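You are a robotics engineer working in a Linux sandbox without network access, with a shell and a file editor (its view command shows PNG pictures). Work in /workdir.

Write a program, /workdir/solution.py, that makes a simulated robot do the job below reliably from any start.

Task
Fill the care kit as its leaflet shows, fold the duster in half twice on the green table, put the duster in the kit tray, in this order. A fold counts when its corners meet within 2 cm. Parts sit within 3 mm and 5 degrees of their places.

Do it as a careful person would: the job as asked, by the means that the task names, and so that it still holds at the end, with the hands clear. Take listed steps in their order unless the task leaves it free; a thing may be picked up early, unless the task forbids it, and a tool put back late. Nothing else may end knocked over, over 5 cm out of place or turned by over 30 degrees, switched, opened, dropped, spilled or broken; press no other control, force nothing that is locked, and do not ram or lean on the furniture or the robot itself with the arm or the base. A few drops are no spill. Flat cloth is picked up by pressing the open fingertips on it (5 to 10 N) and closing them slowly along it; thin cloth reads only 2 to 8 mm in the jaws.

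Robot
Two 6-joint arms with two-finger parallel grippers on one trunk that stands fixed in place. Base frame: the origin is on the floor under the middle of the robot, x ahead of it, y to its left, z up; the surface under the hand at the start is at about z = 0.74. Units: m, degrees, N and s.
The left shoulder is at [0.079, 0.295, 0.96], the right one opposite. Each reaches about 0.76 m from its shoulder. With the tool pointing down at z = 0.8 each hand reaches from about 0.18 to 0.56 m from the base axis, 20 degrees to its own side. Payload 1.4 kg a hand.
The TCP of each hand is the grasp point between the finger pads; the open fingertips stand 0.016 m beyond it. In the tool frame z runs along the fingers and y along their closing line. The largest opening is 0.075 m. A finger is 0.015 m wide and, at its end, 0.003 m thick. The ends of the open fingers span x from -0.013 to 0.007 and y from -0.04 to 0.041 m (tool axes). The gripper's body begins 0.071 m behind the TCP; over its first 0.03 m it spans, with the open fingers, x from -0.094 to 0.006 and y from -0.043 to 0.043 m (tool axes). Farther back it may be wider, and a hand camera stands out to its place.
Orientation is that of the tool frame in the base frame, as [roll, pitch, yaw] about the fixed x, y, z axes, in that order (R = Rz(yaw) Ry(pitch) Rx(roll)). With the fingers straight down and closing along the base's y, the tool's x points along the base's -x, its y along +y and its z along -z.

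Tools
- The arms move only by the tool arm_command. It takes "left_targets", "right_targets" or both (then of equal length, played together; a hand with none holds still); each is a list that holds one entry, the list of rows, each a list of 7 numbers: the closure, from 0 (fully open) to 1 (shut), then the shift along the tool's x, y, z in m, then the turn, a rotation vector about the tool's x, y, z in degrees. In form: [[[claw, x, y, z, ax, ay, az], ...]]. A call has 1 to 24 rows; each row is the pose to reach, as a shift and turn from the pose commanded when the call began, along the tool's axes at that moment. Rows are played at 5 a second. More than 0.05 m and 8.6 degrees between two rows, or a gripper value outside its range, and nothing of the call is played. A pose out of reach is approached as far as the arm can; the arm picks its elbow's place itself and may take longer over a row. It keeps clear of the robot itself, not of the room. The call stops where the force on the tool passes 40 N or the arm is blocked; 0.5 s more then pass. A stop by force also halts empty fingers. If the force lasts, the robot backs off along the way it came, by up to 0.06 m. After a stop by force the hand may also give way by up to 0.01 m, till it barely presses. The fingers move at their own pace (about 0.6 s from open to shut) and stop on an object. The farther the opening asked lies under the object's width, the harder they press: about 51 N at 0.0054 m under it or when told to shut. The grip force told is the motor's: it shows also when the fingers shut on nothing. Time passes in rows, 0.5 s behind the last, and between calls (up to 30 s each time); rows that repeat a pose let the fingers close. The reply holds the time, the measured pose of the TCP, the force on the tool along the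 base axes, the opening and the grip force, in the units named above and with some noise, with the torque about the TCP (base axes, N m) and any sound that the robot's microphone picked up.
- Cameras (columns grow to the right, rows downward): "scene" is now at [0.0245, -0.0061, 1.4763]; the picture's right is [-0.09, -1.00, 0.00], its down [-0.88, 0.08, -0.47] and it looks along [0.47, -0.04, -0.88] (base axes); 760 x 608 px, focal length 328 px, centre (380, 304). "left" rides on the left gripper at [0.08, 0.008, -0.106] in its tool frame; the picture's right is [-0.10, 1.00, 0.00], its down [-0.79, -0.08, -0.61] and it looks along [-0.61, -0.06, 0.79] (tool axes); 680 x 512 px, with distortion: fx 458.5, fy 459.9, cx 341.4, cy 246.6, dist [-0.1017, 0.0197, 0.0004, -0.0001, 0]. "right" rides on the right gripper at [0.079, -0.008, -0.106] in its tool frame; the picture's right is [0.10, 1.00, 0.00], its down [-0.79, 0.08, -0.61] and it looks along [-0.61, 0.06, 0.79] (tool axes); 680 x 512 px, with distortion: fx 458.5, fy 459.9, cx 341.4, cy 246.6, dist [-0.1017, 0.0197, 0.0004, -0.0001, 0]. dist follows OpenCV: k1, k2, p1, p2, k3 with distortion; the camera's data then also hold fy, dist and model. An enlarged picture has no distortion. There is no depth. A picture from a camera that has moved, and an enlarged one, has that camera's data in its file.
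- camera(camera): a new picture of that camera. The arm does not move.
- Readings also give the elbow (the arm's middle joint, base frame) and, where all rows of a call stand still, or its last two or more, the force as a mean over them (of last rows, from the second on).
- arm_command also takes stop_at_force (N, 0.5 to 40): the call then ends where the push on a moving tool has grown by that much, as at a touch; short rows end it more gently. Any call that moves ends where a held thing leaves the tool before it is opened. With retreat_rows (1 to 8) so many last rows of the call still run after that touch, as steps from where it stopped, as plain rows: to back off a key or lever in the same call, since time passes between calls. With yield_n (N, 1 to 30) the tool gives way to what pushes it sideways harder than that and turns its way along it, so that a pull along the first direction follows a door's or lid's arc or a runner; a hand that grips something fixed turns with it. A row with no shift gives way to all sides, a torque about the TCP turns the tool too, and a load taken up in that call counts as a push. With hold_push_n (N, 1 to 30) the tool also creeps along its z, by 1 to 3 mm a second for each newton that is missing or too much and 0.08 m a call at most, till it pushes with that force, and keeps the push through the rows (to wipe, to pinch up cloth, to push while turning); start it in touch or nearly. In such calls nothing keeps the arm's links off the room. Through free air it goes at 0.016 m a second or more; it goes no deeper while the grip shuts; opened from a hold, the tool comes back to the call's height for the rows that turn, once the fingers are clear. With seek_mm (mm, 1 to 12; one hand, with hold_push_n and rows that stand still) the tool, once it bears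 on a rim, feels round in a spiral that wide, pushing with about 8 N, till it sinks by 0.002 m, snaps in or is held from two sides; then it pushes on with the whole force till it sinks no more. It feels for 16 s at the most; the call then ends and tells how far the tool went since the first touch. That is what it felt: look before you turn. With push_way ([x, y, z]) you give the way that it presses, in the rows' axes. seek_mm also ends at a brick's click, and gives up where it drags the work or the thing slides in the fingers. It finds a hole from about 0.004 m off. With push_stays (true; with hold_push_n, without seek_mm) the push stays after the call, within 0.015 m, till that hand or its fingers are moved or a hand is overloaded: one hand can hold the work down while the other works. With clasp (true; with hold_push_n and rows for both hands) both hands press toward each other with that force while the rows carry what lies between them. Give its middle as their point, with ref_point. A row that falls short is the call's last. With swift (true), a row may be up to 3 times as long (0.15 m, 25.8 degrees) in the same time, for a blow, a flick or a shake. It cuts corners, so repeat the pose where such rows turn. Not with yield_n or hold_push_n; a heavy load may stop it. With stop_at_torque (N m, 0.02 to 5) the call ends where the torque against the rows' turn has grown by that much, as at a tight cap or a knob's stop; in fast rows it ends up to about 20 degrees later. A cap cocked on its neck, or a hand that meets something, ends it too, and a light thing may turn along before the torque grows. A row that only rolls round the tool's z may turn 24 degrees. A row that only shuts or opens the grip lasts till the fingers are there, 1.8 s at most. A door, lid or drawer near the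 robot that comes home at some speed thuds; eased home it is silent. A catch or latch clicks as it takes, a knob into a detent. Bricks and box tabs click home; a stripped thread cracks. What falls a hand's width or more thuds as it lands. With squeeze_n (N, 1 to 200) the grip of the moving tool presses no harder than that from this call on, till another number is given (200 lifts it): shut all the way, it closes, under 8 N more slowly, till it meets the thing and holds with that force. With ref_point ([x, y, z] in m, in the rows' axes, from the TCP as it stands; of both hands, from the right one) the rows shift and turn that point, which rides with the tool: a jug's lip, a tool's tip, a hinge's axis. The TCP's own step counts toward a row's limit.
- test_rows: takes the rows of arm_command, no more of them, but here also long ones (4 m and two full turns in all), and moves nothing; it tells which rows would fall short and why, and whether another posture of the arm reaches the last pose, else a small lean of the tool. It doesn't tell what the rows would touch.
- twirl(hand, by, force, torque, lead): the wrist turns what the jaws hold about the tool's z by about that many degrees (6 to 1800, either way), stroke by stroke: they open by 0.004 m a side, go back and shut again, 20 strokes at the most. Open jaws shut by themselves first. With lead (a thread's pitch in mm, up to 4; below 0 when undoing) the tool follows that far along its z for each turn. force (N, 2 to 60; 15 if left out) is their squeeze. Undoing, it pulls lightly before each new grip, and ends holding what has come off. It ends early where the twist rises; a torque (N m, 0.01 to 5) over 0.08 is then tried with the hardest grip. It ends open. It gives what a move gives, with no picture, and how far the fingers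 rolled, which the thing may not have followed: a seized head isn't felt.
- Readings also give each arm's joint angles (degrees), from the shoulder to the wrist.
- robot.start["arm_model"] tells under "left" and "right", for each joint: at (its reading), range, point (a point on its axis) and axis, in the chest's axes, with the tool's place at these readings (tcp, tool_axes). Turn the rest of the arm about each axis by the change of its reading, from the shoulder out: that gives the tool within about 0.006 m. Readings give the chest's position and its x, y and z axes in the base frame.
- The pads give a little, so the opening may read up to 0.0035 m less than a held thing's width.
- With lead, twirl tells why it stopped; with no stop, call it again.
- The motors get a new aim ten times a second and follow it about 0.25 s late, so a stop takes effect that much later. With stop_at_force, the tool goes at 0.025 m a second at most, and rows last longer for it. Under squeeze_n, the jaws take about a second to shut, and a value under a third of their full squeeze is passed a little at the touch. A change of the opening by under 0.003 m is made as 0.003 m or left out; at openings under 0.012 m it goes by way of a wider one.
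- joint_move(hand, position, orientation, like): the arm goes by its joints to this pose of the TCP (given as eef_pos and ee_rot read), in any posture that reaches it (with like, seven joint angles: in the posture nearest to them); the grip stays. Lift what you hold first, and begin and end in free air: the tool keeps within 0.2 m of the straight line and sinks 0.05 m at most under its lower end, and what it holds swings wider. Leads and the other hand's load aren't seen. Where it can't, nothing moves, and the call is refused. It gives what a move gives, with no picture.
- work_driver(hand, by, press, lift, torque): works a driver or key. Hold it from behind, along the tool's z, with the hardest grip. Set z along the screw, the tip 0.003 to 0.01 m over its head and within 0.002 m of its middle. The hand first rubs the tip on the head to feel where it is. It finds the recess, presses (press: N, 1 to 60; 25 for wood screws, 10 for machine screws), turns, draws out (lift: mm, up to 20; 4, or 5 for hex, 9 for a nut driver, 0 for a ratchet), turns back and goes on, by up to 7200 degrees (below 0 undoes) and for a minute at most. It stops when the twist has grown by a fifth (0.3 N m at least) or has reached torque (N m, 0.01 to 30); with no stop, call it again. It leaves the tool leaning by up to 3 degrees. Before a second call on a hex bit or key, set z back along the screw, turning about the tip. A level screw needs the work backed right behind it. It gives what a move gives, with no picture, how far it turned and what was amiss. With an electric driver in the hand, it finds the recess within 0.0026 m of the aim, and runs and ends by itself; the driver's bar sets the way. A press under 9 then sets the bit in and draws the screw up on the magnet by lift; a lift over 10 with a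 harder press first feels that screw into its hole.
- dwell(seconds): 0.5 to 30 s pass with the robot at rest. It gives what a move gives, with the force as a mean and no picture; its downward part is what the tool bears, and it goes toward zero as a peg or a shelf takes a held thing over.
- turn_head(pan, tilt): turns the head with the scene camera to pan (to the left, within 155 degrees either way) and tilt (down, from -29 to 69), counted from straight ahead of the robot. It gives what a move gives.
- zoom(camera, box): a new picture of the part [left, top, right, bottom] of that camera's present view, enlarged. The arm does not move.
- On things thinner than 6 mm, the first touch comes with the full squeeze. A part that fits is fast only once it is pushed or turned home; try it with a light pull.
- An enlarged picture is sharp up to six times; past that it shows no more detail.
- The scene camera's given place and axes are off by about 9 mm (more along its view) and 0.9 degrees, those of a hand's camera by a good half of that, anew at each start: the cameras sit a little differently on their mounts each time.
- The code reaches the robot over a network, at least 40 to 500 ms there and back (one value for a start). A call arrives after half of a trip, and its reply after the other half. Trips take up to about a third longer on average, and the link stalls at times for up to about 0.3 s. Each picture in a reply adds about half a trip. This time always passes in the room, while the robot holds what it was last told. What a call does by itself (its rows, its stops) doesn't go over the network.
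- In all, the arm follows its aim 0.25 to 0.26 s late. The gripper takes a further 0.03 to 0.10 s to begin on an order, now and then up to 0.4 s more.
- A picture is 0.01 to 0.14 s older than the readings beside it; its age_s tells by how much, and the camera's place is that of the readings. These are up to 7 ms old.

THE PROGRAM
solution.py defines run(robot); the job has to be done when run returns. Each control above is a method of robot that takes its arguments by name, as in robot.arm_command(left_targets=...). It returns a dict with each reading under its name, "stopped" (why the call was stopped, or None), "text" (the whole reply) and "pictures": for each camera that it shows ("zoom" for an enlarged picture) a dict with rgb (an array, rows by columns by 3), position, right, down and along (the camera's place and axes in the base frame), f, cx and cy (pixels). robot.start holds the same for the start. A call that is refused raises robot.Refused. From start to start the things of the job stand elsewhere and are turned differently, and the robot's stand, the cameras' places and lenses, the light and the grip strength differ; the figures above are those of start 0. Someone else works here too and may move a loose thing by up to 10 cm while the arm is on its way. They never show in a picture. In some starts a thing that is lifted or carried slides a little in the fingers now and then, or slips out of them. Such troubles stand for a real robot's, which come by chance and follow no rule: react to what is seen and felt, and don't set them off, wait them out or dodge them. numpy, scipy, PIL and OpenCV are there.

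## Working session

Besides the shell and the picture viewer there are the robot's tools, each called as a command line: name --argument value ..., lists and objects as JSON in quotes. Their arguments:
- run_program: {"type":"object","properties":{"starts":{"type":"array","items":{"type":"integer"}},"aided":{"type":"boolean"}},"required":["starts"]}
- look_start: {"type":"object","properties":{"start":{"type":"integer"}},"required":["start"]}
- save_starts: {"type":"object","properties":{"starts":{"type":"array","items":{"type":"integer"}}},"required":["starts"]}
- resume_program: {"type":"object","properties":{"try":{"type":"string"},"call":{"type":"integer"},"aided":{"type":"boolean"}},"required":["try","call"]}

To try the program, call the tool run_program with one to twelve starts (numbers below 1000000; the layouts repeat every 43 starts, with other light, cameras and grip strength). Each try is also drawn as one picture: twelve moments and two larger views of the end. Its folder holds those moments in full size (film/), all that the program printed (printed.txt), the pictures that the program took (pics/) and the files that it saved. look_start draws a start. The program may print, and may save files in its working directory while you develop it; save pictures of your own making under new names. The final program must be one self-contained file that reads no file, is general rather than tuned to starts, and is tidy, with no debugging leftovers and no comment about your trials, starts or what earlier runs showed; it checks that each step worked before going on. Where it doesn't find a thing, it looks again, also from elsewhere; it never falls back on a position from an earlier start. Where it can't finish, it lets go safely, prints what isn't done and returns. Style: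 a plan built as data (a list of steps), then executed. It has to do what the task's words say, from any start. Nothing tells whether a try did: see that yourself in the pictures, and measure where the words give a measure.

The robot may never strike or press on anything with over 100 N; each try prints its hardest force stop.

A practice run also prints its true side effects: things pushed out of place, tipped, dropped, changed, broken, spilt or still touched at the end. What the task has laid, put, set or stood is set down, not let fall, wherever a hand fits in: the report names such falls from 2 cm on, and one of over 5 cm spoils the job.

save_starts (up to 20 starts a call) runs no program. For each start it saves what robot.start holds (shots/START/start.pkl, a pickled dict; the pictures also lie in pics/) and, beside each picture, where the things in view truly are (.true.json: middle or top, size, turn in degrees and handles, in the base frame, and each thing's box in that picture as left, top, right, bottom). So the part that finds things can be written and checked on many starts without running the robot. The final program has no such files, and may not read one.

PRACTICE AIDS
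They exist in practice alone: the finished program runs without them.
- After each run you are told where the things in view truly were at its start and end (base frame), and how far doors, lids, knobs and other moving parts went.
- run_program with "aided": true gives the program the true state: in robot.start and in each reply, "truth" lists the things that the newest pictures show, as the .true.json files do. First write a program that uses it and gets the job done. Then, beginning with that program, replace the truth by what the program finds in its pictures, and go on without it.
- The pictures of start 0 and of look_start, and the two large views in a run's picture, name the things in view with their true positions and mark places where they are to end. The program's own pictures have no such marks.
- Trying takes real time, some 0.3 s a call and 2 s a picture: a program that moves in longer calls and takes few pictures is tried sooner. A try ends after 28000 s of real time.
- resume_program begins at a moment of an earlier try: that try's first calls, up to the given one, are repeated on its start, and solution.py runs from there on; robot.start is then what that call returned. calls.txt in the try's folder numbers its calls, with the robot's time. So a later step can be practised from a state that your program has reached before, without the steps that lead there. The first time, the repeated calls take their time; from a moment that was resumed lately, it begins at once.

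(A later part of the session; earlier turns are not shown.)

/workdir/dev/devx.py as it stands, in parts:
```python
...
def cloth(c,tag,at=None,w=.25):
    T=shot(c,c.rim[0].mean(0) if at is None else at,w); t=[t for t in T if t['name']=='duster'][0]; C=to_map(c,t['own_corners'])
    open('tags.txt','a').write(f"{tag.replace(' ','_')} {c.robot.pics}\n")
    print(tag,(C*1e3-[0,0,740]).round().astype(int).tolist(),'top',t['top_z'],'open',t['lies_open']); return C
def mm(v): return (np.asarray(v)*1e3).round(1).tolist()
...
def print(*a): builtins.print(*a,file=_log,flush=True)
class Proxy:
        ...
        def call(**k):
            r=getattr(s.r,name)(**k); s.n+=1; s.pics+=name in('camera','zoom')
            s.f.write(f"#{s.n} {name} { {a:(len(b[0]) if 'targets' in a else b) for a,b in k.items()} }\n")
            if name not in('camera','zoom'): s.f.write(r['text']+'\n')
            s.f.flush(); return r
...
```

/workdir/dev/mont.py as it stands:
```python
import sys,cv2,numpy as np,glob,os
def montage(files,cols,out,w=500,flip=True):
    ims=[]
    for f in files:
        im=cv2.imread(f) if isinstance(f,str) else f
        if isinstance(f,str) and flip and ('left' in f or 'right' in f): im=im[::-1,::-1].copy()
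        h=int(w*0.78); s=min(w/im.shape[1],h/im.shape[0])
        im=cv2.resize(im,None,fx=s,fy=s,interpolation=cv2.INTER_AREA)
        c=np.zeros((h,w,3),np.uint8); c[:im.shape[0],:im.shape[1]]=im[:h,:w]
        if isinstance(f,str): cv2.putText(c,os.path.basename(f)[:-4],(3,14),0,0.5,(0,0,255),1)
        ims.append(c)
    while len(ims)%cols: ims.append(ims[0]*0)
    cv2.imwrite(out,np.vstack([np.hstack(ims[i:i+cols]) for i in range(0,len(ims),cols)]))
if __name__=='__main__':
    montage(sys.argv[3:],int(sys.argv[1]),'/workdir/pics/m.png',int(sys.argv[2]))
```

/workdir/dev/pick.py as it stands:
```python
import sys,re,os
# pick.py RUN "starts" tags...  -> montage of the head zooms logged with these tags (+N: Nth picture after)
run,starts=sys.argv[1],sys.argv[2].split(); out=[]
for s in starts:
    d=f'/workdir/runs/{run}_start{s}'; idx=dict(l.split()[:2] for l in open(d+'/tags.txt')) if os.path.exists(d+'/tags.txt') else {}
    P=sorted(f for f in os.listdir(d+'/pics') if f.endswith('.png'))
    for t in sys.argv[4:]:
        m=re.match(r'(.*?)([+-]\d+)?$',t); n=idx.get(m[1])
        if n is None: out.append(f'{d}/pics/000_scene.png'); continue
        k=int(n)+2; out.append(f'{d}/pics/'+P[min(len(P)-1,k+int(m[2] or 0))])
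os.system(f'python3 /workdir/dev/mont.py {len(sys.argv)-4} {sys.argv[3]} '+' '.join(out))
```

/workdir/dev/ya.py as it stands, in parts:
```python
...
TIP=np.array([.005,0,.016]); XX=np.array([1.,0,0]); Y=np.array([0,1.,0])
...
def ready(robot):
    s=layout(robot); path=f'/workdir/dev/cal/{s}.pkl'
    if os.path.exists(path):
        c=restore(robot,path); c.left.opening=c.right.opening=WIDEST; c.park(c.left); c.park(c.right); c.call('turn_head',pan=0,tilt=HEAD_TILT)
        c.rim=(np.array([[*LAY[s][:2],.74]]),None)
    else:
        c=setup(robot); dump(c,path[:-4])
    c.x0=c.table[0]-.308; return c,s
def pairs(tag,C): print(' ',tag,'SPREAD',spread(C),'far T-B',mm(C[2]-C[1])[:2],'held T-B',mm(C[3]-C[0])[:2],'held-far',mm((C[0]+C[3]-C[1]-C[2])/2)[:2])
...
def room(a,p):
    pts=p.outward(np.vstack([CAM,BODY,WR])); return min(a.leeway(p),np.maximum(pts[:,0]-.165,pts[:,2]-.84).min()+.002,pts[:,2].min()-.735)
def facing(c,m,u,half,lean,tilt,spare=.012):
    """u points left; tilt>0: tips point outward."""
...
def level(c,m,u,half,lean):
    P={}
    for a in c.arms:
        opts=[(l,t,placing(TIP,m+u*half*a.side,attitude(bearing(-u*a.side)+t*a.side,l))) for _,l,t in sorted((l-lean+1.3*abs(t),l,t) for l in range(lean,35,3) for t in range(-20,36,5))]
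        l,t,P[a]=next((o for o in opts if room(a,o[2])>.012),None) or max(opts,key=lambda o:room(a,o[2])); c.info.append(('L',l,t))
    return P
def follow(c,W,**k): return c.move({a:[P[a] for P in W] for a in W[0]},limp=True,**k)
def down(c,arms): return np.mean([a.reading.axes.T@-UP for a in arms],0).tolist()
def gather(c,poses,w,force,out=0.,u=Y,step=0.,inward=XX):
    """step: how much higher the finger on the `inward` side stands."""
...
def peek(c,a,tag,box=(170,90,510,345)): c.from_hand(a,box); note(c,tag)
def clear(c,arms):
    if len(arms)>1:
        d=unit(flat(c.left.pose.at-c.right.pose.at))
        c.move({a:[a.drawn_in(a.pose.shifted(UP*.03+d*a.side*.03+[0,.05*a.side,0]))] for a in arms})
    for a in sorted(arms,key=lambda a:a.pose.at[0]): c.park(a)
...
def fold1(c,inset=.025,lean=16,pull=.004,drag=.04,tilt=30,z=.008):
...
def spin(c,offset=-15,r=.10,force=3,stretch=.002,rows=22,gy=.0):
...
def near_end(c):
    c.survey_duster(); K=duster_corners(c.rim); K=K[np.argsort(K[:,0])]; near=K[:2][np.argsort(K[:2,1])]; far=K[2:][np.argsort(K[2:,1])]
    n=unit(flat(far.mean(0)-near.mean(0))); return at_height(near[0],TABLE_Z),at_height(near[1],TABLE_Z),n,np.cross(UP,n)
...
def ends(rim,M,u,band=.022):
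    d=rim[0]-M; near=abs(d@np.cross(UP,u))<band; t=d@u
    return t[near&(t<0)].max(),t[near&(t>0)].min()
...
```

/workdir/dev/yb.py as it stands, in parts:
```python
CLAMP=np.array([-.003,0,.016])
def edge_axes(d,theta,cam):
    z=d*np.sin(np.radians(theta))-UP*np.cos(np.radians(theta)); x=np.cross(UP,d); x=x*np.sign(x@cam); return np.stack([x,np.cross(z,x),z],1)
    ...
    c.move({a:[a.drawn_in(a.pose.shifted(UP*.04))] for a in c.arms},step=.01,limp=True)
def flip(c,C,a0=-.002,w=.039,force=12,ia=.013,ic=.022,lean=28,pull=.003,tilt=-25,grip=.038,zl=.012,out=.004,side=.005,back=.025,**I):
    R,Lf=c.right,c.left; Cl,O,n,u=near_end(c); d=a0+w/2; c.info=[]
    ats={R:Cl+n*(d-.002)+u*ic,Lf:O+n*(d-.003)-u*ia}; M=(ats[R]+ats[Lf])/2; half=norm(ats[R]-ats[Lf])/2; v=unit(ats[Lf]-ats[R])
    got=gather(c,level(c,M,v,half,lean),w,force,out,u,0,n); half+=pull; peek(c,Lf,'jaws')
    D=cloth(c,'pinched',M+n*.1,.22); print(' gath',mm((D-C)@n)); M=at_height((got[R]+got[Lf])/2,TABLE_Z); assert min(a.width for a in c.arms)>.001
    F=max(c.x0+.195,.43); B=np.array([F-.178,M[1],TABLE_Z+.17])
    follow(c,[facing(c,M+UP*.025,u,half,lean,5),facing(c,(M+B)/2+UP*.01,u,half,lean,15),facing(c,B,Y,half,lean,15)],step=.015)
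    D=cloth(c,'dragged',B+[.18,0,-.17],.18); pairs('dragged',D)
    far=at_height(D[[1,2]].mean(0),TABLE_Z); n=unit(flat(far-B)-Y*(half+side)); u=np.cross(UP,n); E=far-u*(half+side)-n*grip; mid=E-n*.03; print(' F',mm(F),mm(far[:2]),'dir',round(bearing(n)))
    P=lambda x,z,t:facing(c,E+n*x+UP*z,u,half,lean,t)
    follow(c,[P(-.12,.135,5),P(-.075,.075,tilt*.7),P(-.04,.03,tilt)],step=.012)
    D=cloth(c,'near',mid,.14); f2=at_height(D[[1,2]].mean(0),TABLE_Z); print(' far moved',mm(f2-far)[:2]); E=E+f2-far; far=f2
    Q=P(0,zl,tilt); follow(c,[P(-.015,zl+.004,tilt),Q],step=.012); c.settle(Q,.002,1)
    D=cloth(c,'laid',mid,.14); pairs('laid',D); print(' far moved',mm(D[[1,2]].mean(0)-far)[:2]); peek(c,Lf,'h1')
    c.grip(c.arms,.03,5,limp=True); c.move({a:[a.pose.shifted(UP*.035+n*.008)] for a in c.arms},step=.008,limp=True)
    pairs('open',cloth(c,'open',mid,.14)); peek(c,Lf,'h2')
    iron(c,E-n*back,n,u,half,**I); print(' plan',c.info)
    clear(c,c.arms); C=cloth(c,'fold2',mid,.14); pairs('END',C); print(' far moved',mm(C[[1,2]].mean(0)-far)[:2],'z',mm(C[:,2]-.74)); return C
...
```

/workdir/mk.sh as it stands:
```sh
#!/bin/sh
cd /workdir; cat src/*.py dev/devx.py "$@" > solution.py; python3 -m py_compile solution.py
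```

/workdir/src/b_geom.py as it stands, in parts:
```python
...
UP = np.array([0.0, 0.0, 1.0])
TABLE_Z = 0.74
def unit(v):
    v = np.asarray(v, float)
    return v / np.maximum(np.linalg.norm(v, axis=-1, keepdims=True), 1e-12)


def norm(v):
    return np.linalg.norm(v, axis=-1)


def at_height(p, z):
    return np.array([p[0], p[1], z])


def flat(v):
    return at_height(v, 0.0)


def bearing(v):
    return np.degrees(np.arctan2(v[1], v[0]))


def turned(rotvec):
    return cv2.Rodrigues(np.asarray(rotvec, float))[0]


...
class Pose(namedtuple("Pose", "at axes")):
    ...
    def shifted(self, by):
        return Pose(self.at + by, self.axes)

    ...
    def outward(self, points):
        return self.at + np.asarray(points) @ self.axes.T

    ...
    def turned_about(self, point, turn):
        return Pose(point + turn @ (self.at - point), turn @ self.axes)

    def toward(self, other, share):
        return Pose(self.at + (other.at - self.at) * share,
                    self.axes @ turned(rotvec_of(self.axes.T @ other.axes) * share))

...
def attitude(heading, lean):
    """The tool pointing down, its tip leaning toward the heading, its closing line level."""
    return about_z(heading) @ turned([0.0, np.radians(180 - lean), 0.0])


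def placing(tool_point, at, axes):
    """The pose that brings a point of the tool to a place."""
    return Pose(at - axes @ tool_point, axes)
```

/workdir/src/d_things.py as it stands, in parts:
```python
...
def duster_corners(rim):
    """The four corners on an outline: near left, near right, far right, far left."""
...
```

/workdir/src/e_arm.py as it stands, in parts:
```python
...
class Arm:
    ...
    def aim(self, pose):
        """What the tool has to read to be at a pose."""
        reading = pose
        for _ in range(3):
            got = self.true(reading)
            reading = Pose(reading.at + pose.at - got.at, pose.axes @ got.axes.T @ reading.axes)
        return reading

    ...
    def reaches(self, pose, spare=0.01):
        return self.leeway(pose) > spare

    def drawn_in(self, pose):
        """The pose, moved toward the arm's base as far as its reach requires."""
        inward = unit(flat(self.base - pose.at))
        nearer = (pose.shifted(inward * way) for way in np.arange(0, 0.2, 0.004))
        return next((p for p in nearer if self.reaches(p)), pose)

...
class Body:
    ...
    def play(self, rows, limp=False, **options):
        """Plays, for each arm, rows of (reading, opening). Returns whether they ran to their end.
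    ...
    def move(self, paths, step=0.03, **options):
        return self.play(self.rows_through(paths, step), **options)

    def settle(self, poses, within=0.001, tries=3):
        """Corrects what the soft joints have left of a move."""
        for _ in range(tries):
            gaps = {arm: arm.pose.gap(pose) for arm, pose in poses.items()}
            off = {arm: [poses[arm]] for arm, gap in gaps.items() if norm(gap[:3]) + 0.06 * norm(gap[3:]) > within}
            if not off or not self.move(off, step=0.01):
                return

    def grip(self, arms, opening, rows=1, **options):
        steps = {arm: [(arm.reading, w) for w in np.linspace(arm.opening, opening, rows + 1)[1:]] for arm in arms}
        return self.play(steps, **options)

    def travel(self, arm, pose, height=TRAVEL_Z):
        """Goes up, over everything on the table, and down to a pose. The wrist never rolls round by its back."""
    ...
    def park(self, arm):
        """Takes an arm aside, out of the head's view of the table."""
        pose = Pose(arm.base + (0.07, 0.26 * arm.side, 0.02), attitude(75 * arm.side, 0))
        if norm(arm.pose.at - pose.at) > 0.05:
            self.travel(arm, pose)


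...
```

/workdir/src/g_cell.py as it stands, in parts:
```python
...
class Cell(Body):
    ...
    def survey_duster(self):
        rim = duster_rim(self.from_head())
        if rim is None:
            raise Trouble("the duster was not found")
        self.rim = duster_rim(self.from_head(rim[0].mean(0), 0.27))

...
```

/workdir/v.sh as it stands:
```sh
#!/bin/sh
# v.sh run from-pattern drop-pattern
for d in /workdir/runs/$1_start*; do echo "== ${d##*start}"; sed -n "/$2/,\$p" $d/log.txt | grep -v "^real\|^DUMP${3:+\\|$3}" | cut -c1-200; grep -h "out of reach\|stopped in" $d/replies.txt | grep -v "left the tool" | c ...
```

```bash
cd /workdir && ./v.sh 040 VAR "^dragged\|^laid\|^put\|^hang\|^scooped\|^pinched\|^near\|^open\|^final\| room\| plan\|  dragged\|^fold2"; python3 dev/pick.py 040 "0 10 14 9 29 22" 320 laid open ir fold2 s1 final
```

```text
== 0
VAR {} {}
 shut [[2.7, -4.9, -2.5], [2.9, 6.3, -1.8]] [0.0037, 0.0035] None
 gath [20.9, -19.1, -18.0, 15.4]
 F 430.0 [434.4, 123.3] dir -2
 far moved [-1.0, -0.0]
  laid SPREAD 55.5 far T-B [5.0, 1.1] held T-B [-0.9, -7.0] held-far [-51.1, 7.1]
 far moved [14.0, -0.8]
  open SPREAD 36.9 far T-B [5.0, 0.1] held T-B [1.8, 12.0] held-far [-21.2, -16.4]
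 ironed [[35.0, -1.7, 3.8], [35.7, 2.1, 0.6]] None
  END SPREAD 33.7 far T-B [5.0, 0.1] held T-B [2.2, -10.0] held-far [-11.1, -21.2]
 far moved [37.0, 1.1] z [13.0, 1.0, 1.0, 18.0]
 in [-1.0, -0.1, 1.0] None
 w 0.0025 moved [2.8, -0.5]
  scooped SPREAD 29.5 far T-B [5.0, 0.1] held T-B [7.2, -11.9] held-far [-7.7, -20.1]
  hang SPREAD 223.0 far T-B [3.9, 3.1] held T-B [20.7, -38.7] held-far [79.8, -161.7]
  put SPREAD 232.3 far T-B [-0.0, 1.0] held T-B [-3.4, -33.1] held-far [115.2, -185.1]
  TRAY SPREAD 231.8 far T-B [-0.0, 1.0] held T-B [-3.4, -34.1] held-far [116.1, -183.6]
 at [-1.0, 119.2, 4.2]
right hand out of reach, approached as far as the arm can: row 16 (row 16: the arm can't take that pose from this posture; short b
== 10
VAR {'static': 0, 'back': 0.012} {'w': 0.04}
 shut [[3.0, -3.2, -0.9], [4.5, 5.7, -1.2]] [0.0033, 0.0022] None
 gath [17.2, -12.0, -15.2, 14.4]
 F 467.1 [472.2, 162.2] dir -2
 far moved [-1.0, -0.0]
  laid SPREAD 46.0 far T-B [2.0, 0.0] held T-B [1.0, -7.0] held-far [-42.5, 5.2]
 far moved [4.0, -3.0]
  open SPREAD 31.0 far T-B [2.0, -2.0] held T-B [5.0, -2.0] held-far [-6.3, -24.0]
 ironed [[-5.8, -0.7, -0.2], [-1.8, 2.5, 1.0]] None
  END SPREAD 30.6 far T-B [3.0, -2.0] held T-B [0.0, -4.0] held-far [1.7, -24.0]
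 far moved [16.5, -3.9] z [16.0, 1.0, 1.0, 15.0]
 in [0.1, 0.1, 1.9] None
 w 0.0015 moved [0.2, 0.5]
  scooped SPREAD 30.2 far T-B [3.0, -1.0] held T-B [1.0, -5.0] held-far [2.2, -24.0]
  hang SPREAD 30.2 far T-B [3.0, -1.0] held T-B [10.1, -8.9] held-far [-2.4, -22.0]
  put SPREAD 178.5 far T-B [3.0, 1.0] held T-B [-0.2, 24.0] held-far [118.3, -118.7]
  TRAY SPREAD 181.1 far T-B [2.0, 1.0] held T-B [-3.2, 25.0] held-far [120.3, -119.2]
 at [5.6, 142.6, 10.2]
right hand out of reach, approached as far as the arm can: row 13 (row 13: the arm can't take that pose from this posture; short b
right hand out of reach, approached as far as the arm can: row 1 (row 1: the arm can't take that pose from this posture; short by 
== 14
VAR {'force': 12, 'back': 0.035} {'theta': 50}
 shut [[10.0, -1.7, -1.6], [6.9, 8.1, -2.2]] [0.0027, 0.0034] None
 gath [26.3, -4.5, -4.4, 25.3]
 F 501.3 [508.8, 163.5] dir -2
 far moved [-0.5, 0.5]
  laid SPREAD 43.5 far T-B [1.0, 2.0] held T-B [1.0, -5.0] held-far [-41.0, -4.5]
 far moved [3.5, 5.5]
  open SPREAD 33.1 far T-B [1.0, 1.0] held T-B [7.0, 1.0] held-far [-17.0, -19.0]
 ironed [[35.0, -1.6, 0.8], [36.7, 4.8, -1.3]] None
  END SPREAD 20.8 far T-B [3.0, -0.0] held T-B [2.0, -6.0] held-far [-11.5, -10.0]
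 far moved [18.5, -1.5] z [13.0, 1.0, 2.0, 13.0]
 in [-0.1, 0.9, 2.7] None
 w 0.0022 moved [0.2, -1.0]
  scooped SPREAD 20.3 far T-B [3.0, -0.0] held T-B [1.0, -2.0] held-far [-11.0, -12.0]
  hang SPREAD 20.5 far T-B [3.0, -0.0] held T-B [2.0, -2.0] held-far [-13.5, -11.0]
  put SPREAD 26.8 far T-B [4.0, -5.0] held T-B [2.0, 4.0] held-far [-15.0, -13.5]
  TRAY SPREAD 25.2 far T-B [4.0, -5.0] held T-B [0.0, 5.0] held-far [-14.0, -13.0]
 at [50.9, 82.0, 6.7]
stopped in row 1 (right hand): the force on the tool passed its limit at 40 N (the readings are from after the stop); the commande
right hand out of reach, approached as far as the arm can: row 9 (row 9: the arm can't take that pose from this posture; short by 
right hand out of reach, approached as far as the arm can: row 1 (row 1: the arm can't take that pose from this posture; short by 
== 22
VAR {'tilt': -35} {'extra': 0.03}
 shut [[5.9, -2.1, 4.7], [12.0, 12.4, -0.8]] [0.0017, 0.0033] None
 gath [-2.4, -1.0, -12.6, 17.2]
 F 430.0 [440.3, 162.4] dir -2
 far moved [-0.5, 0.5]
  laid SPREAD 126.8 far T-B [-6.8, 18.1] held T-B [88.4, 30.9] held-far [-75.8, -21.1]
 far moved [1.5, 4.0]
  open SPREAD 38.3 far T-B [-4.8, 15.1] held T-B [19.9, -6.2] held-far [-25.6, -6.2]
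 ironed [[37.9, -4.2, 3.4], [37.9, 1.6, 1.6]] None
  END SPREAD 29.1 far T-B [-2.8, 13.0] held T-B [13.9, -5.2] held-far [-20.6, -6.8]
 far moved [48.5, -2.1] z [3.0, 1.0, 1.0, 12.0]
 in [-1.0, -0.4, -0.1] None
 w 0.0023 moved [0.5, -0.5]
  scooped SPREAD 30.2 far T-B [-3.8, 14.0] held T-B [14.9, -6.2] held-far [-20.6, -6.8]
  hang SPREAD 21.9 far T-B [3.1, 8.0] held T-B [11.9, -8.1] held-far [-13.6, -5.8]
  put SPREAD 27.5 far T-B [4.0, 3.0] held T-B [12.9, -8.2] held-far [-11.7, -19.4]
  TRAY SPREAD 27.2 far T-B [4.0, 2.0] held T-B [12.9, -8.2] held-far [-10.7, -19.9]
 at [56.7, 94.1, 4.2]
right hand out of reach, approached as far as the arm can: row 12 (row 12: the arm can't take that pose from this posture; short b
right hand out of reach, approached as far as the arm can: row 2 (row 2: joint 4 at its end (1 is at the shoulder); short by 0.03 
== 29
VAR {'static': 0.6} {'frac': 0.65, 'reach': 0.03}
 shut [[12.1, -4.1, -2.4], [6.3, 7.2, -1.9]] [0.0042, 0.0039] None
 gath [28.5, -5.3, -7.1, 18.3]
 F 514.7 [521.7, 113.9] dir -6
 far moved [0.0, 0.0]
  laid SPREAD 52.9 far T-B [14.2, -13.8] held T-B [1.0, -3.0] held-far [-38.6, 6.0]
 far moved [2.5, 0.0]
  open SPREAD 28.8 far T-B [14.2, -13.8] held T-B [0.9, 9.0] held-far [-6.3, -15.6]
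 ironed [[20.9, -2.3, -1.3], [20.8, 0.9, 0.1]] None
  END SPREAD 17.8 far T-B [14.1, -10.8] held T-B [4.0, -2.0] held-far [-7.9, -6.6]
 far moved [20.5, 2.7] z [3.0, 1.0, 2.0, 3.0]
 in [-0.8, 0.2, 2.2] None
 w 0.0031 moved [0.7, 0.5]
  scooped SPREAD 17.2 far T-B [14.1, -9.8] held T-B [1.0, -3.0] held-far [-6.4, -6.6]
  hang SPREAD 22.5 far T-B [19.1, -11.8] held T-B [2.1, -5.0] held-far [-2.4, -9.5]
  put SPREAD 28.2 far T-B [18.2, -18.8] held T-B [3.0, 0.0] held-far [-2.3, -15.5]
  TRAY SPREAD 30.7 far T-B [17.2, -19.8] held T-B [1.0, -1.0] held-far [-2.8, -19.5]
 at [96.4, 65.6, 2.2]
right hand out of reach, approached as far as the arm can: row 8 (row 8: the arm can't take that pose from this posture; short by 
right hand out of reach, approached as far as the arm can: row 1 (row 1: the arm can't take that pose from this posture; short by 
right hand out of reach, approached as far as the arm can: row 3 (row 3: joint 4 at its end (1 is at the shoulder); short by 0.006
== 9
VAR {'wo': 0.06} {'frac': 0.6}
 shut [[7.3, -1.3, 0.5], [3.3, 9.4, -2.4]] [0.004, 0.0039] None
 gath [1.9, -4.9, -9.4, 12.5]
 F 482.3 [508.4, 200.1] dir -12
 far moved [-1.0, 1.0]
  laid SPREAD 247.3 far T-B [6.0, -3.9] held T-B [169.4, 128.1] held-far [-121.6, -69.5]
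 far moved [-0.5, 2.5]
  open SPREAD 252.4 far T-B [6.0, -3.9] held T-B [190.6, 116.4] held-far [-117.1, -75.5]
 ironed [[27.1, -5.5, 2.4], [29.0, -3.9, -0.3]] None
  END SPREAD 256.1 far T-B [5.0, -3.9] held T-B [205.5, 123.6] held-far [-116.1, -69.0]
 far moved [10.0, -3.4] z [1.0, 1.0, 1.0, 5.0]
 in [0.7, 1.6, 3.0] None
 w 0.0018 moved [1.3, -2.0]
  scooped SPREAD 254.3 far T-B [5.1, -4.9] held T-B [200.4, 128.5] held-far [-113.6, -71.9]
  hang SPREAD 203.7 far T-B [5.0, -3.9] held T-B [135.4, 128.7] held-far [-79.1, -72.5]
  put SPREAD 272.2 far T-B [5.0, 0.1] held T-B [156.6, 37.0] held-far [93.8, -225.3]
  TRAY SPREAD 273.1 far T-B [5.0, 0.1] held T-B [156.6, 37.0] held-far [93.8, -226.3]
 at [14.6, 134.6, 5.5]
right hand out of reach, approached as far as the arm can: row 12 (row 12: the arm can't take that pose from this posture; short b
right hand out of reach, approached as far as the arm can: row 1 (row 1: the arm can't take that pose from this posture; short by 
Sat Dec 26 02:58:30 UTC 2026
```

View /workdir/pics/m.png

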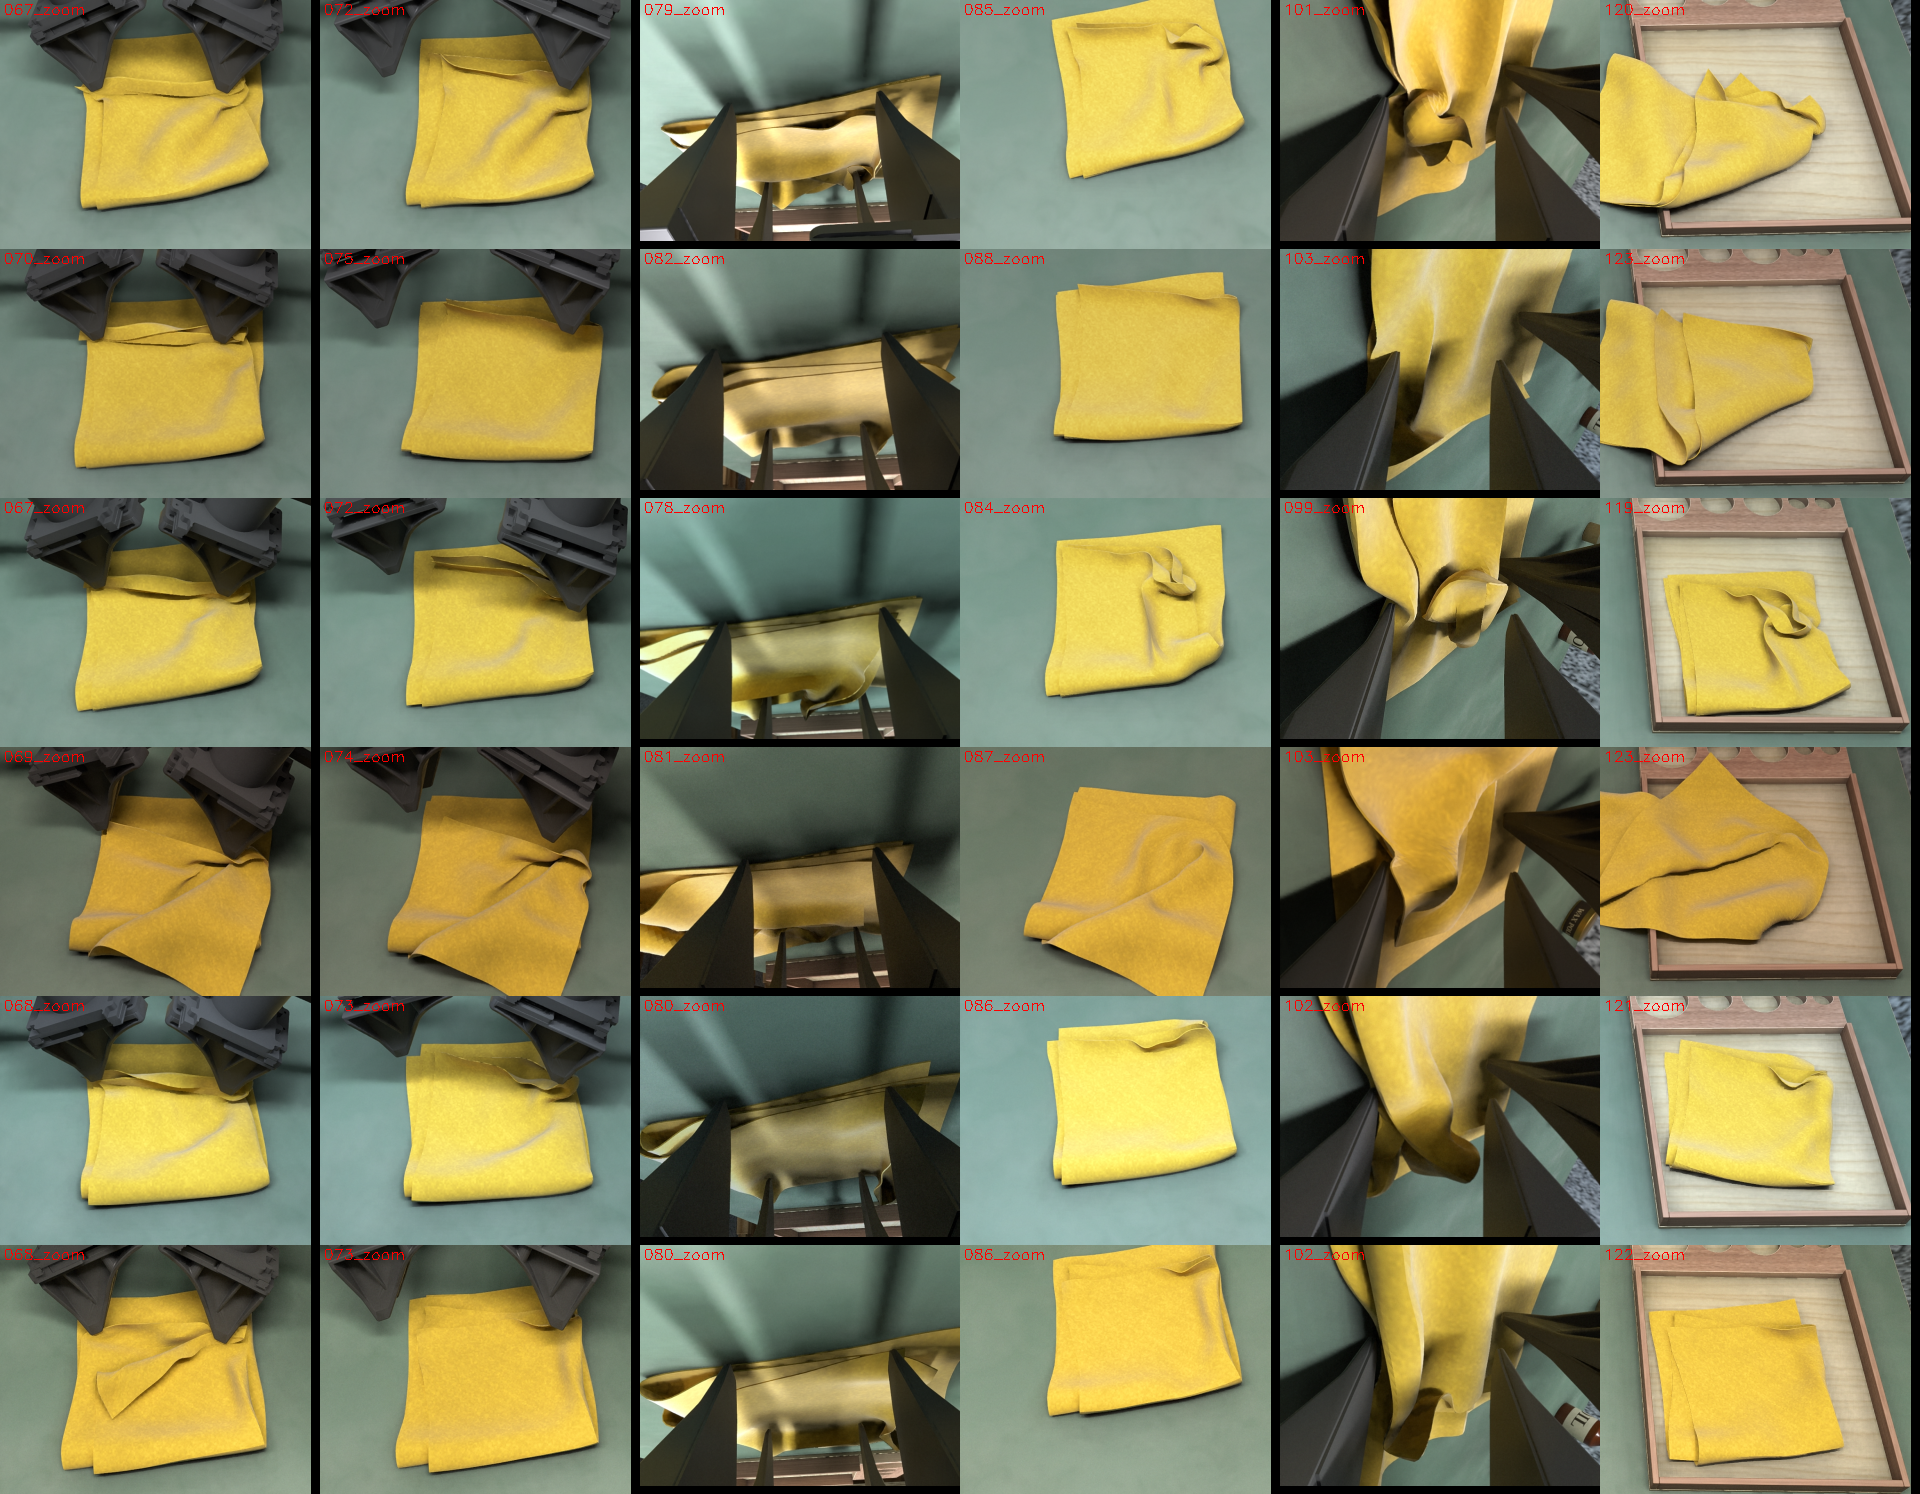

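```bash
cd /workdir && grep -h -A1 "^turned" runs/040_start{9,22,10,29}/log.txt; grep -h "^pinched\|plan" runs/040_start{9,22,10,29}/log.txt; python3 dev/pick.py 040 "9 22 10 29" 480 turned+2 jaws h1 h2
```

```text
turned [[325, 248, 1], [637, 180, 1], [645, 171, 2], [332, 243, 2]] top 0.769 open 0.47
GAPS [7.1, -4.9] [8.1, -8.9] angle -13 len 319.2
--
turned [[234, 171, 1], [552, 157, 1], [557, 157, 2], [238, 169, 2]] top 0.756 open 0.52
GAPS [4.0, -2.0] [5.0, 0.9] angle -2 len 318.2
--
turned [[301, 173, 1], [621, 153, 1], [627, 150, 1], [304, 169, 2]] top 0.756 open 0.52
GAPS [3.0, -4.0] [6.0, -3.0] angle -3 len 320.8
--
turned [[351, 137, 1], [662, 120, 1], [676, 106, 1], [362, 133, 2]] top 0.757 open 0.52
GAPS [11.0, -3.9] [14.2, -13.8] angle -4 len 311.7
 plan [('L', 16, 0), ('L', 25, 0), (18, 18), (18, 12), (18, 62), (30, 33), (30, 13)]
 spinplan [[(140, 22), (127, 22)], [(149, 22), (34, 22)], [(150, 22), (17, 40)]]
pinched [[326, 243, 1], [632, 180, 1], [636, 174, 1], [344, 240, 14]] top 0.756 open 0.47
 plan [('L', 28, 0), ('L', 28, 0), (5, 41), (15, 40), (15, 68), (5, 40), (-18, 24), (-19, 21), (-16, 18), (-19, 14), ('L', 28, 0), ('L', 28, 0)]
 plan [('L', 16, 0), ('L', 16, 0), (0, 35), (12, 28), (18, 86), (24, 18), (18, 23)]
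 spinplan [[(160, 22), (148, 22)], [(110, 22), (106, 22)], [(92, 22), (20, 22)]]
pinched [[231, 152, 1], [551, 157, 1], [545, 175, 1], [255, 163, 16]] top 0.761 open 0.49
 plan [('L', 28, 0), ('L', 28, 0), (5, 16), (15, 35), (15, 71), (5, 86), (-24, 59), (-35, 29), (-29, 15), (-32, 18), ('L', 28, 0), ('L', 28, 0)]
 plan [('L', 16, 0), ('L', 16, 0), (9, 17), (18, 19), (18, 83), (30, 41), (30, 22)]
 spinplan [[(146, 22), (141, 22)], [(158, 22), (53, 22)], [(156, 22), (20, 36)]]
pinched [[318, 169, 1], [609, 153, 1], [612, 153, 2], [318, 163, 4]] top 0.762 open 0.46
 plan [('L', 28, 0), ('L', 28, 0), (5, 76), (15, 54), (15, 101), (5, 98), (-18, 62), (-25, 29), (-19, 18), (-22, 20), ('L', 28, 0), ('L', 28, 0)]
 plan [('L', 16, 0), ('L', 22, 0), (15, 17), (21, 24), (18, 87), (30, 58), (30, 52)]
 spinplan [[(105, 22), (137, 22)], [(125, 22), (35, 22)], [(130, 22), (19, 40)]]
pinched [[379, 130, 5], [656, 111, 1], [668, 95, 1], [380, 128, 13]] top 0.768 open 0.46
 plan [('L', 28, 0), ('L', 28, 0), (5, 79), (15, 93), (15, 101), (5, 81), (-18, 20), (-16, 22), (-10, 17), (-13, 18), ('L', 28, 0), ('L', 28, 0)]
```

View /workdir/pics/m.png

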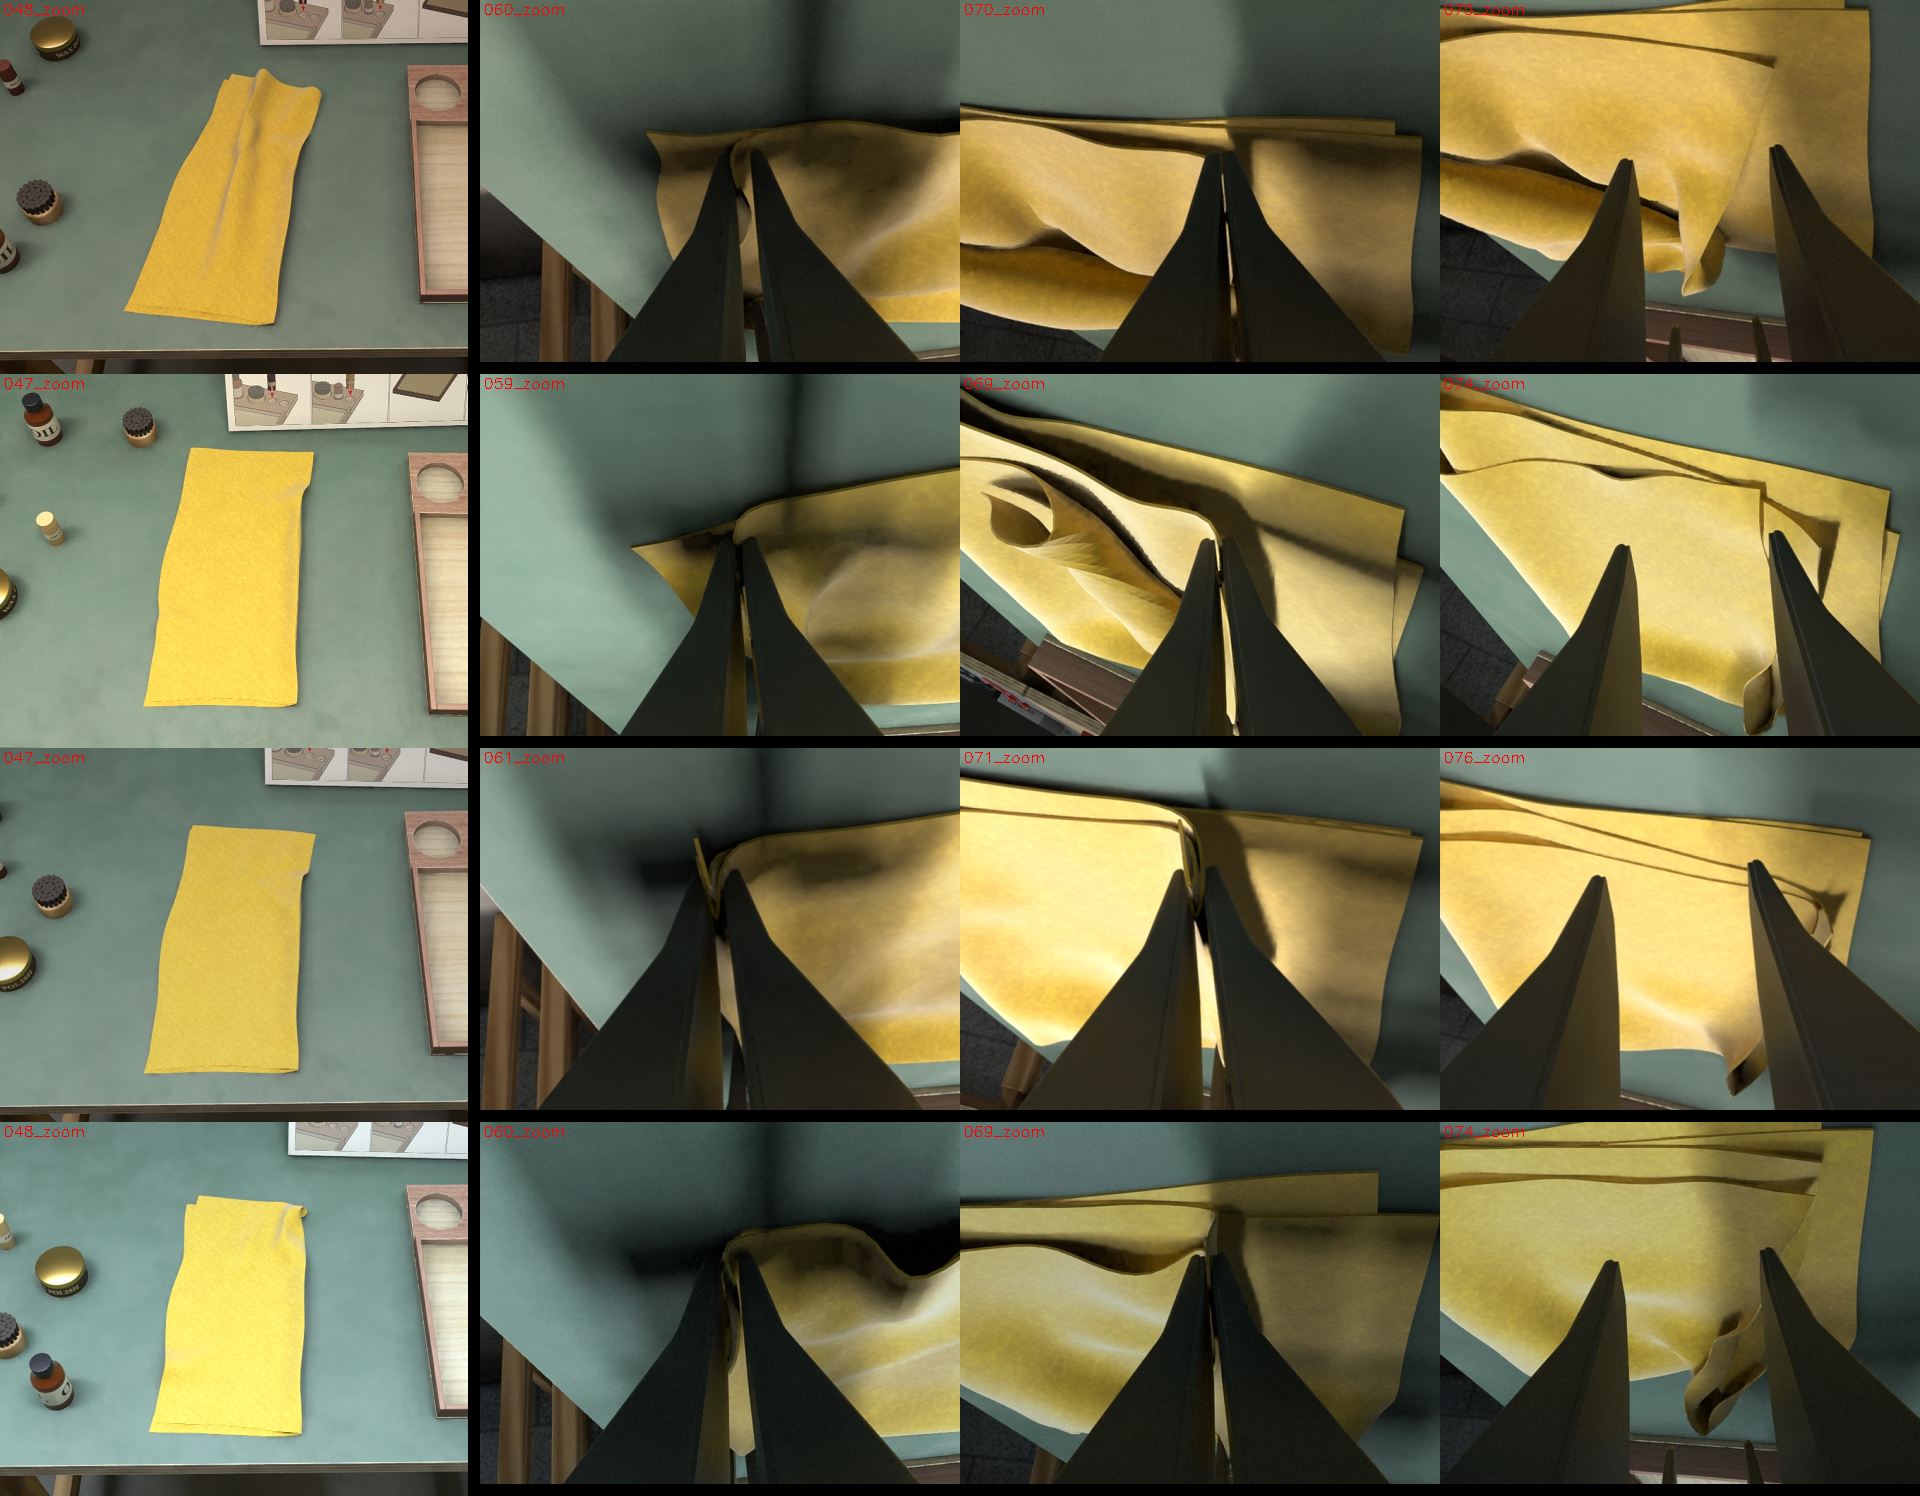

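```bash
cd /workdir
python3 - <<'E'
s=open('/workdir/dev/yb.py').read()
i=s.index('def flip'); head=s[:i]
body='''def gather(c,poses,w,force,out=0.,u=Y,step={},inward=XX):
    arms=list(poses); c.grip(arms,w); tip=lambda a,x:np.arcsin(step.get(a,0)/max(x,.02)); ax=np.cross(inward,UP)
    poses={a:p.turned_about(p.outward(TIP),turned(ax*tip(a,w))).shifted(UP*step.get(a,0)/2) for a,p in poses.items()}
    for a,p in poses.items(): c.travel(a,p.shifted(-p.axes[:,2]*.04),height=.84)
    low={a:p.shifted(UP*.007) for a,p in poses.items()}
    c.move({a:[p] for a,p in low.items()},step=.01); c.settle(low)
    n=min(14,int(w/.0032)); ws=[w]*8+list(np.linspace(w,0,n+1)[1:])+[0]*2
    c.play({a:[(a.reading.turned_about(a.reading.outward(TIP),turned(ax*(tip(a,x)-tip(a,w)))).shifted(u*a.side*out*min(1,i/8)),x) for i,x in enumerate(ws)] for a in arms},limp=True,hold_push_n=force,push_way=down(c,arms))
    print(' shut',[mm(a.pose.outward(TIP)-p.outward(TIP)) for a,p in poses.items()],[a.width for a in arms],c.stopped and c.stopped[:60]); return {a:a.pose.outward(TIP) for a in arms}
def pin(c,a,at,lean=32,force=3,far=False):
    c.grip([a],0); Q=next((q for q in (placing(TIP,at,attitude(-90*a.side+t*a.side,lean)) for t in range(0,60,10)) if a.reaches(q,.012)))
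    if far: c.travel(a,Q.shifted(UP*.03),height=.84)
    c.move({a:[Q.shifted(UP*.03),Q.shifted(UP*.011)]},step=.012,limp=True); c.grip([a],0,7,hold_push_n=force,push_way=down(c,[a]),limp=True)
def lift(c,a,by): c.move({a:[a.drawn_in(a.pose.shifted(np.array(by)))]},step=.01,limp=True)
def flip(c,C,a0=-.003,w=.040,force=14,ia=.013,ic=.022,lean=28,pull=.002,tilt=-25,grip=.040,zl=.012,out=.004,side=.005,first='R',pinned=True,wr=.05,wl=.03,fwd=.008,st=.001):
    R,Lf=c.right,c.left; Cl,O,n,u=near_end(c); d=a0+w/2; c.info=[]
    ats={R:Cl+n*(d-.002)+u*ic,Lf:O+n*(d-.003)-u*ia}; M=(ats[R]+ats[Lf])/2; half=norm(ats[R]-ats[Lf])/2; v=unit(ats[Lf]-ats[R])
    got=gather(c,level(c,M,v,half,lean),w,force,out,u,{Lf:st},n); half+=pull; peek(c,Lf,'jaws'); peek(c,R,'jawsR')
    D=cloth(c,'pinched',M+n*.1,.22); print(' gath',mm((D-C)@n)); M=at_height((got[R]+got[Lf])/2,TABLE_Z); assert min(a.width for a in c.arms)>.001
    F=max(c.x0+.2,.47); B=np.array([F-.178,M[1],TABLE_Z+.17])
    follow(c,[facing(c,M+UP*.025,u,half,lean,5),facing(c,(M+B)/2+UP*.01,u,half,lean,15),facing(c,B,Y,half,lean,15)],step=.015)
    D=cloth(c,'dragged',B+[.18,0,-.17],.18); pairs('dragged',D)
    far=at_height(D[[1,2]].mean(0),TABLE_Z); n=unit(flat(far-B)-Y*(half+side)); u=np.cross(UP,n); E=far-u*(half+side)-n*grip; mid=E-n*.03; print(' F',mm(F),mm(far[:2]),'dir',round(bearing(n)))
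    P=lambda x,z,t:facing(c,E+n*x+UP*z,u,half,lean,t)
    def st(tag): D=cloth(c,'_'+tag,mid,.14); pairs(tag,D); print('      far moved',mm(D[[1,2]].mean(0)-far)[:2],'z',mm(D[[0,3],2]-.74))
    Q=P(0,zl,tilt); follow(c,[P(-.12,.135,5),P(-.075,.075,tilt*.7),P(-.04,.03,tilt),P(-.015,zl+.004,tilt),Q],step=.012); c.settle(Q,.002,1)
    st('laid'); peek(c,Lf,'h1'); a,b=(R,Lf) if first=='R' else (Lf,R); W={R:wr,Lf:wl}
    c.grip([a],W[a],6,limp=True); lift(c,a,UP*.04+n*fwd); st('first'); peek(c,b,'h2')
    if pinned: pin(c,a,E-n*(.035 if a is R else -.012)+u*a.side*(half-.015 if a is R else half-.008))
    c.grip([b],W[b],6,limp=True); peek(c,b,'h3'); lift(c,b,UP*.04+n*fwd); st('second')
    if pinned: lift(c,a,UP*.04)
    print(' plan',c.info); clear(c,c.arms); C=cloth(c,'fold2',mid,.14); pairs('END',C); return C
def stow(c,C,theta=45,w=.05,reach=.026,gap=0.,extra=.015,frac=.5,tl=40):
    R,Lf=c.right,c.left; c.survey_duster(); K=duster_corners(c.rim); mid=at_height(K.mean(0),TABLE_Z); e=unit(flat(K[0]-K[1])); u=np.cross(e,UP)
    E=at_height(K[1]+(K[0]-K[1])*frac,TABLE_Z); t0,t1=ends(c.rim,E+u*.08,u); E=E+u*(.08+t0)
    pin(c,Lf,E+u*.105+e*.02,35,far=True)
    c.grip([R],w); th=np.radians(theta); A=edge_axes(u,theta,-Y)
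    P=placing(CLAMP,at_height(E+u*(reach+w/2*np.cos(th)),TABLE_Z+gap+(w/2+.0035)*np.sin(th)),A); out=P.shifted(-u*(reach+.012))
    c.travel(R,out.shifted(UP*.035),height=.84); c.move({R:[out.shifted(UP*.003)]},step=.02); c.settle({R:out},tries=2)
    c.move({R:[P,P]},step=.006); print(' in',mm(R.pose.at-P.at),c.stopped and c.stopped[:40],round(room(R,out)*1e3)); peek(c,R,'s1',(130,60,550,376))
    G=placing(CLAMP,at_height(E+u*(reach+.002),TABLE_Z+.006),A); c.play({R:[(R.aim(P.toward(G,k)),w*(1-k)) for k in np.linspace(0,1,9)[1:]]+[(R.aim(G),0)]*2},limp=True)
    lift(c,Lf,UP*.04+Y*.02); c.park(Lf)
    D=cloth(c,'scooped',mid,.14); print(' w',R.width,'moved',mm((D-C).mean(0))[:2]); pairs('scooped',D); peek(c,R,'s2',(130,60,550,376))
    tray=np.array([c.table[0]-.146,c.table[1]-.266,.745]); here=G.outward(CLAMP); L=.16-reach; end=tray+[-.076+reach,0,.008]; H=.766+L+.025
    pose=lambda p,t:next((q for q in (placing(CLAMP,p,edge_axes(XX,k,-Y)) for k in range(int(t),60,4)) if R.reaches(q,.012)),placing(CLAMP,p,edge_axes(XX,t,-Y))); top=at_height(end+XX*(L+extra),H)
    W=[pose(at_height(here+XX*.012,.785),40),pose(at_height(here+XX*.045-Y*.01,.84),25),pose(at_height(here+XX*.07-Y*.03,H),10),pose(top,10)]
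    V=[pose(at_height(top,.745+L+.004),10),pose(at_height(end+XX*(L*.5+.012),.745+L*.5),25),pose(end+XX*.015+UP*.006,tl-2),pose(end,tl)]
    print(' room',[(round(room(R,p)*1e3),round(np.degrees(np.arccos(-p.axes[2,2])))) for p in W+V]); c.move({R:W},step=.012,limp=True); c.call('dwell',seconds=.5); D=cloth(c,'hang',tray+XX*.08+UP*.1,.18); print('  air',mm(D-D.mean(0)))
    c.move({R:V},step=.008,limp=True); pairs('put',cloth(c,'put',tray,.16))
    cl=R.pose.axes[:,1]*np.sign(R.pose.axes[2,1]); P=R.pose.shifted(cl*.03*.35)
    c.play({R:[(R.aim(R.pose.toward(P,k)),.03*k) for k in(.33,.66,1,1)]},limp=True)
    c.move({R:[P.shifted(-XX*d+UP*e) for d,e in((.018,.003),(.032,.016),(.04,.05))]},step=.006,limp=True)
    c.park(R); C=cloth(c,'final',tray,.16); pairs('TRAY',C); print(' at',mm(C.mean(0)-tray))
'''
open('/workdir/dev/yb.py','w').write(head+body)
E
cat > dev/y1.py <<'E'
def experiment(robot):
    c,s=ready(robot); fold1(c); C=spin(c)
    J,K={0:(dict(),dict()),10:(dict(pinned=False),dict(extra=.03)),14:(dict(first='L'),dict(theta=50)),28:(dict(tilt=-10),dict(extra=0)),29:(dict(pinned=False,zl=.008,wr=.03),dict(reach=.032)),8:(dict(wl=.05,fwd=.02,wr=.07),dict(frac=.6))}[s]; print('VAR',J,K)
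    C=flip(c,C,**J); stow(c,C,**K)
E
./mk.sh dev/ya.py dev/yb.py dev/y1.py
```

```text
(no output)
```

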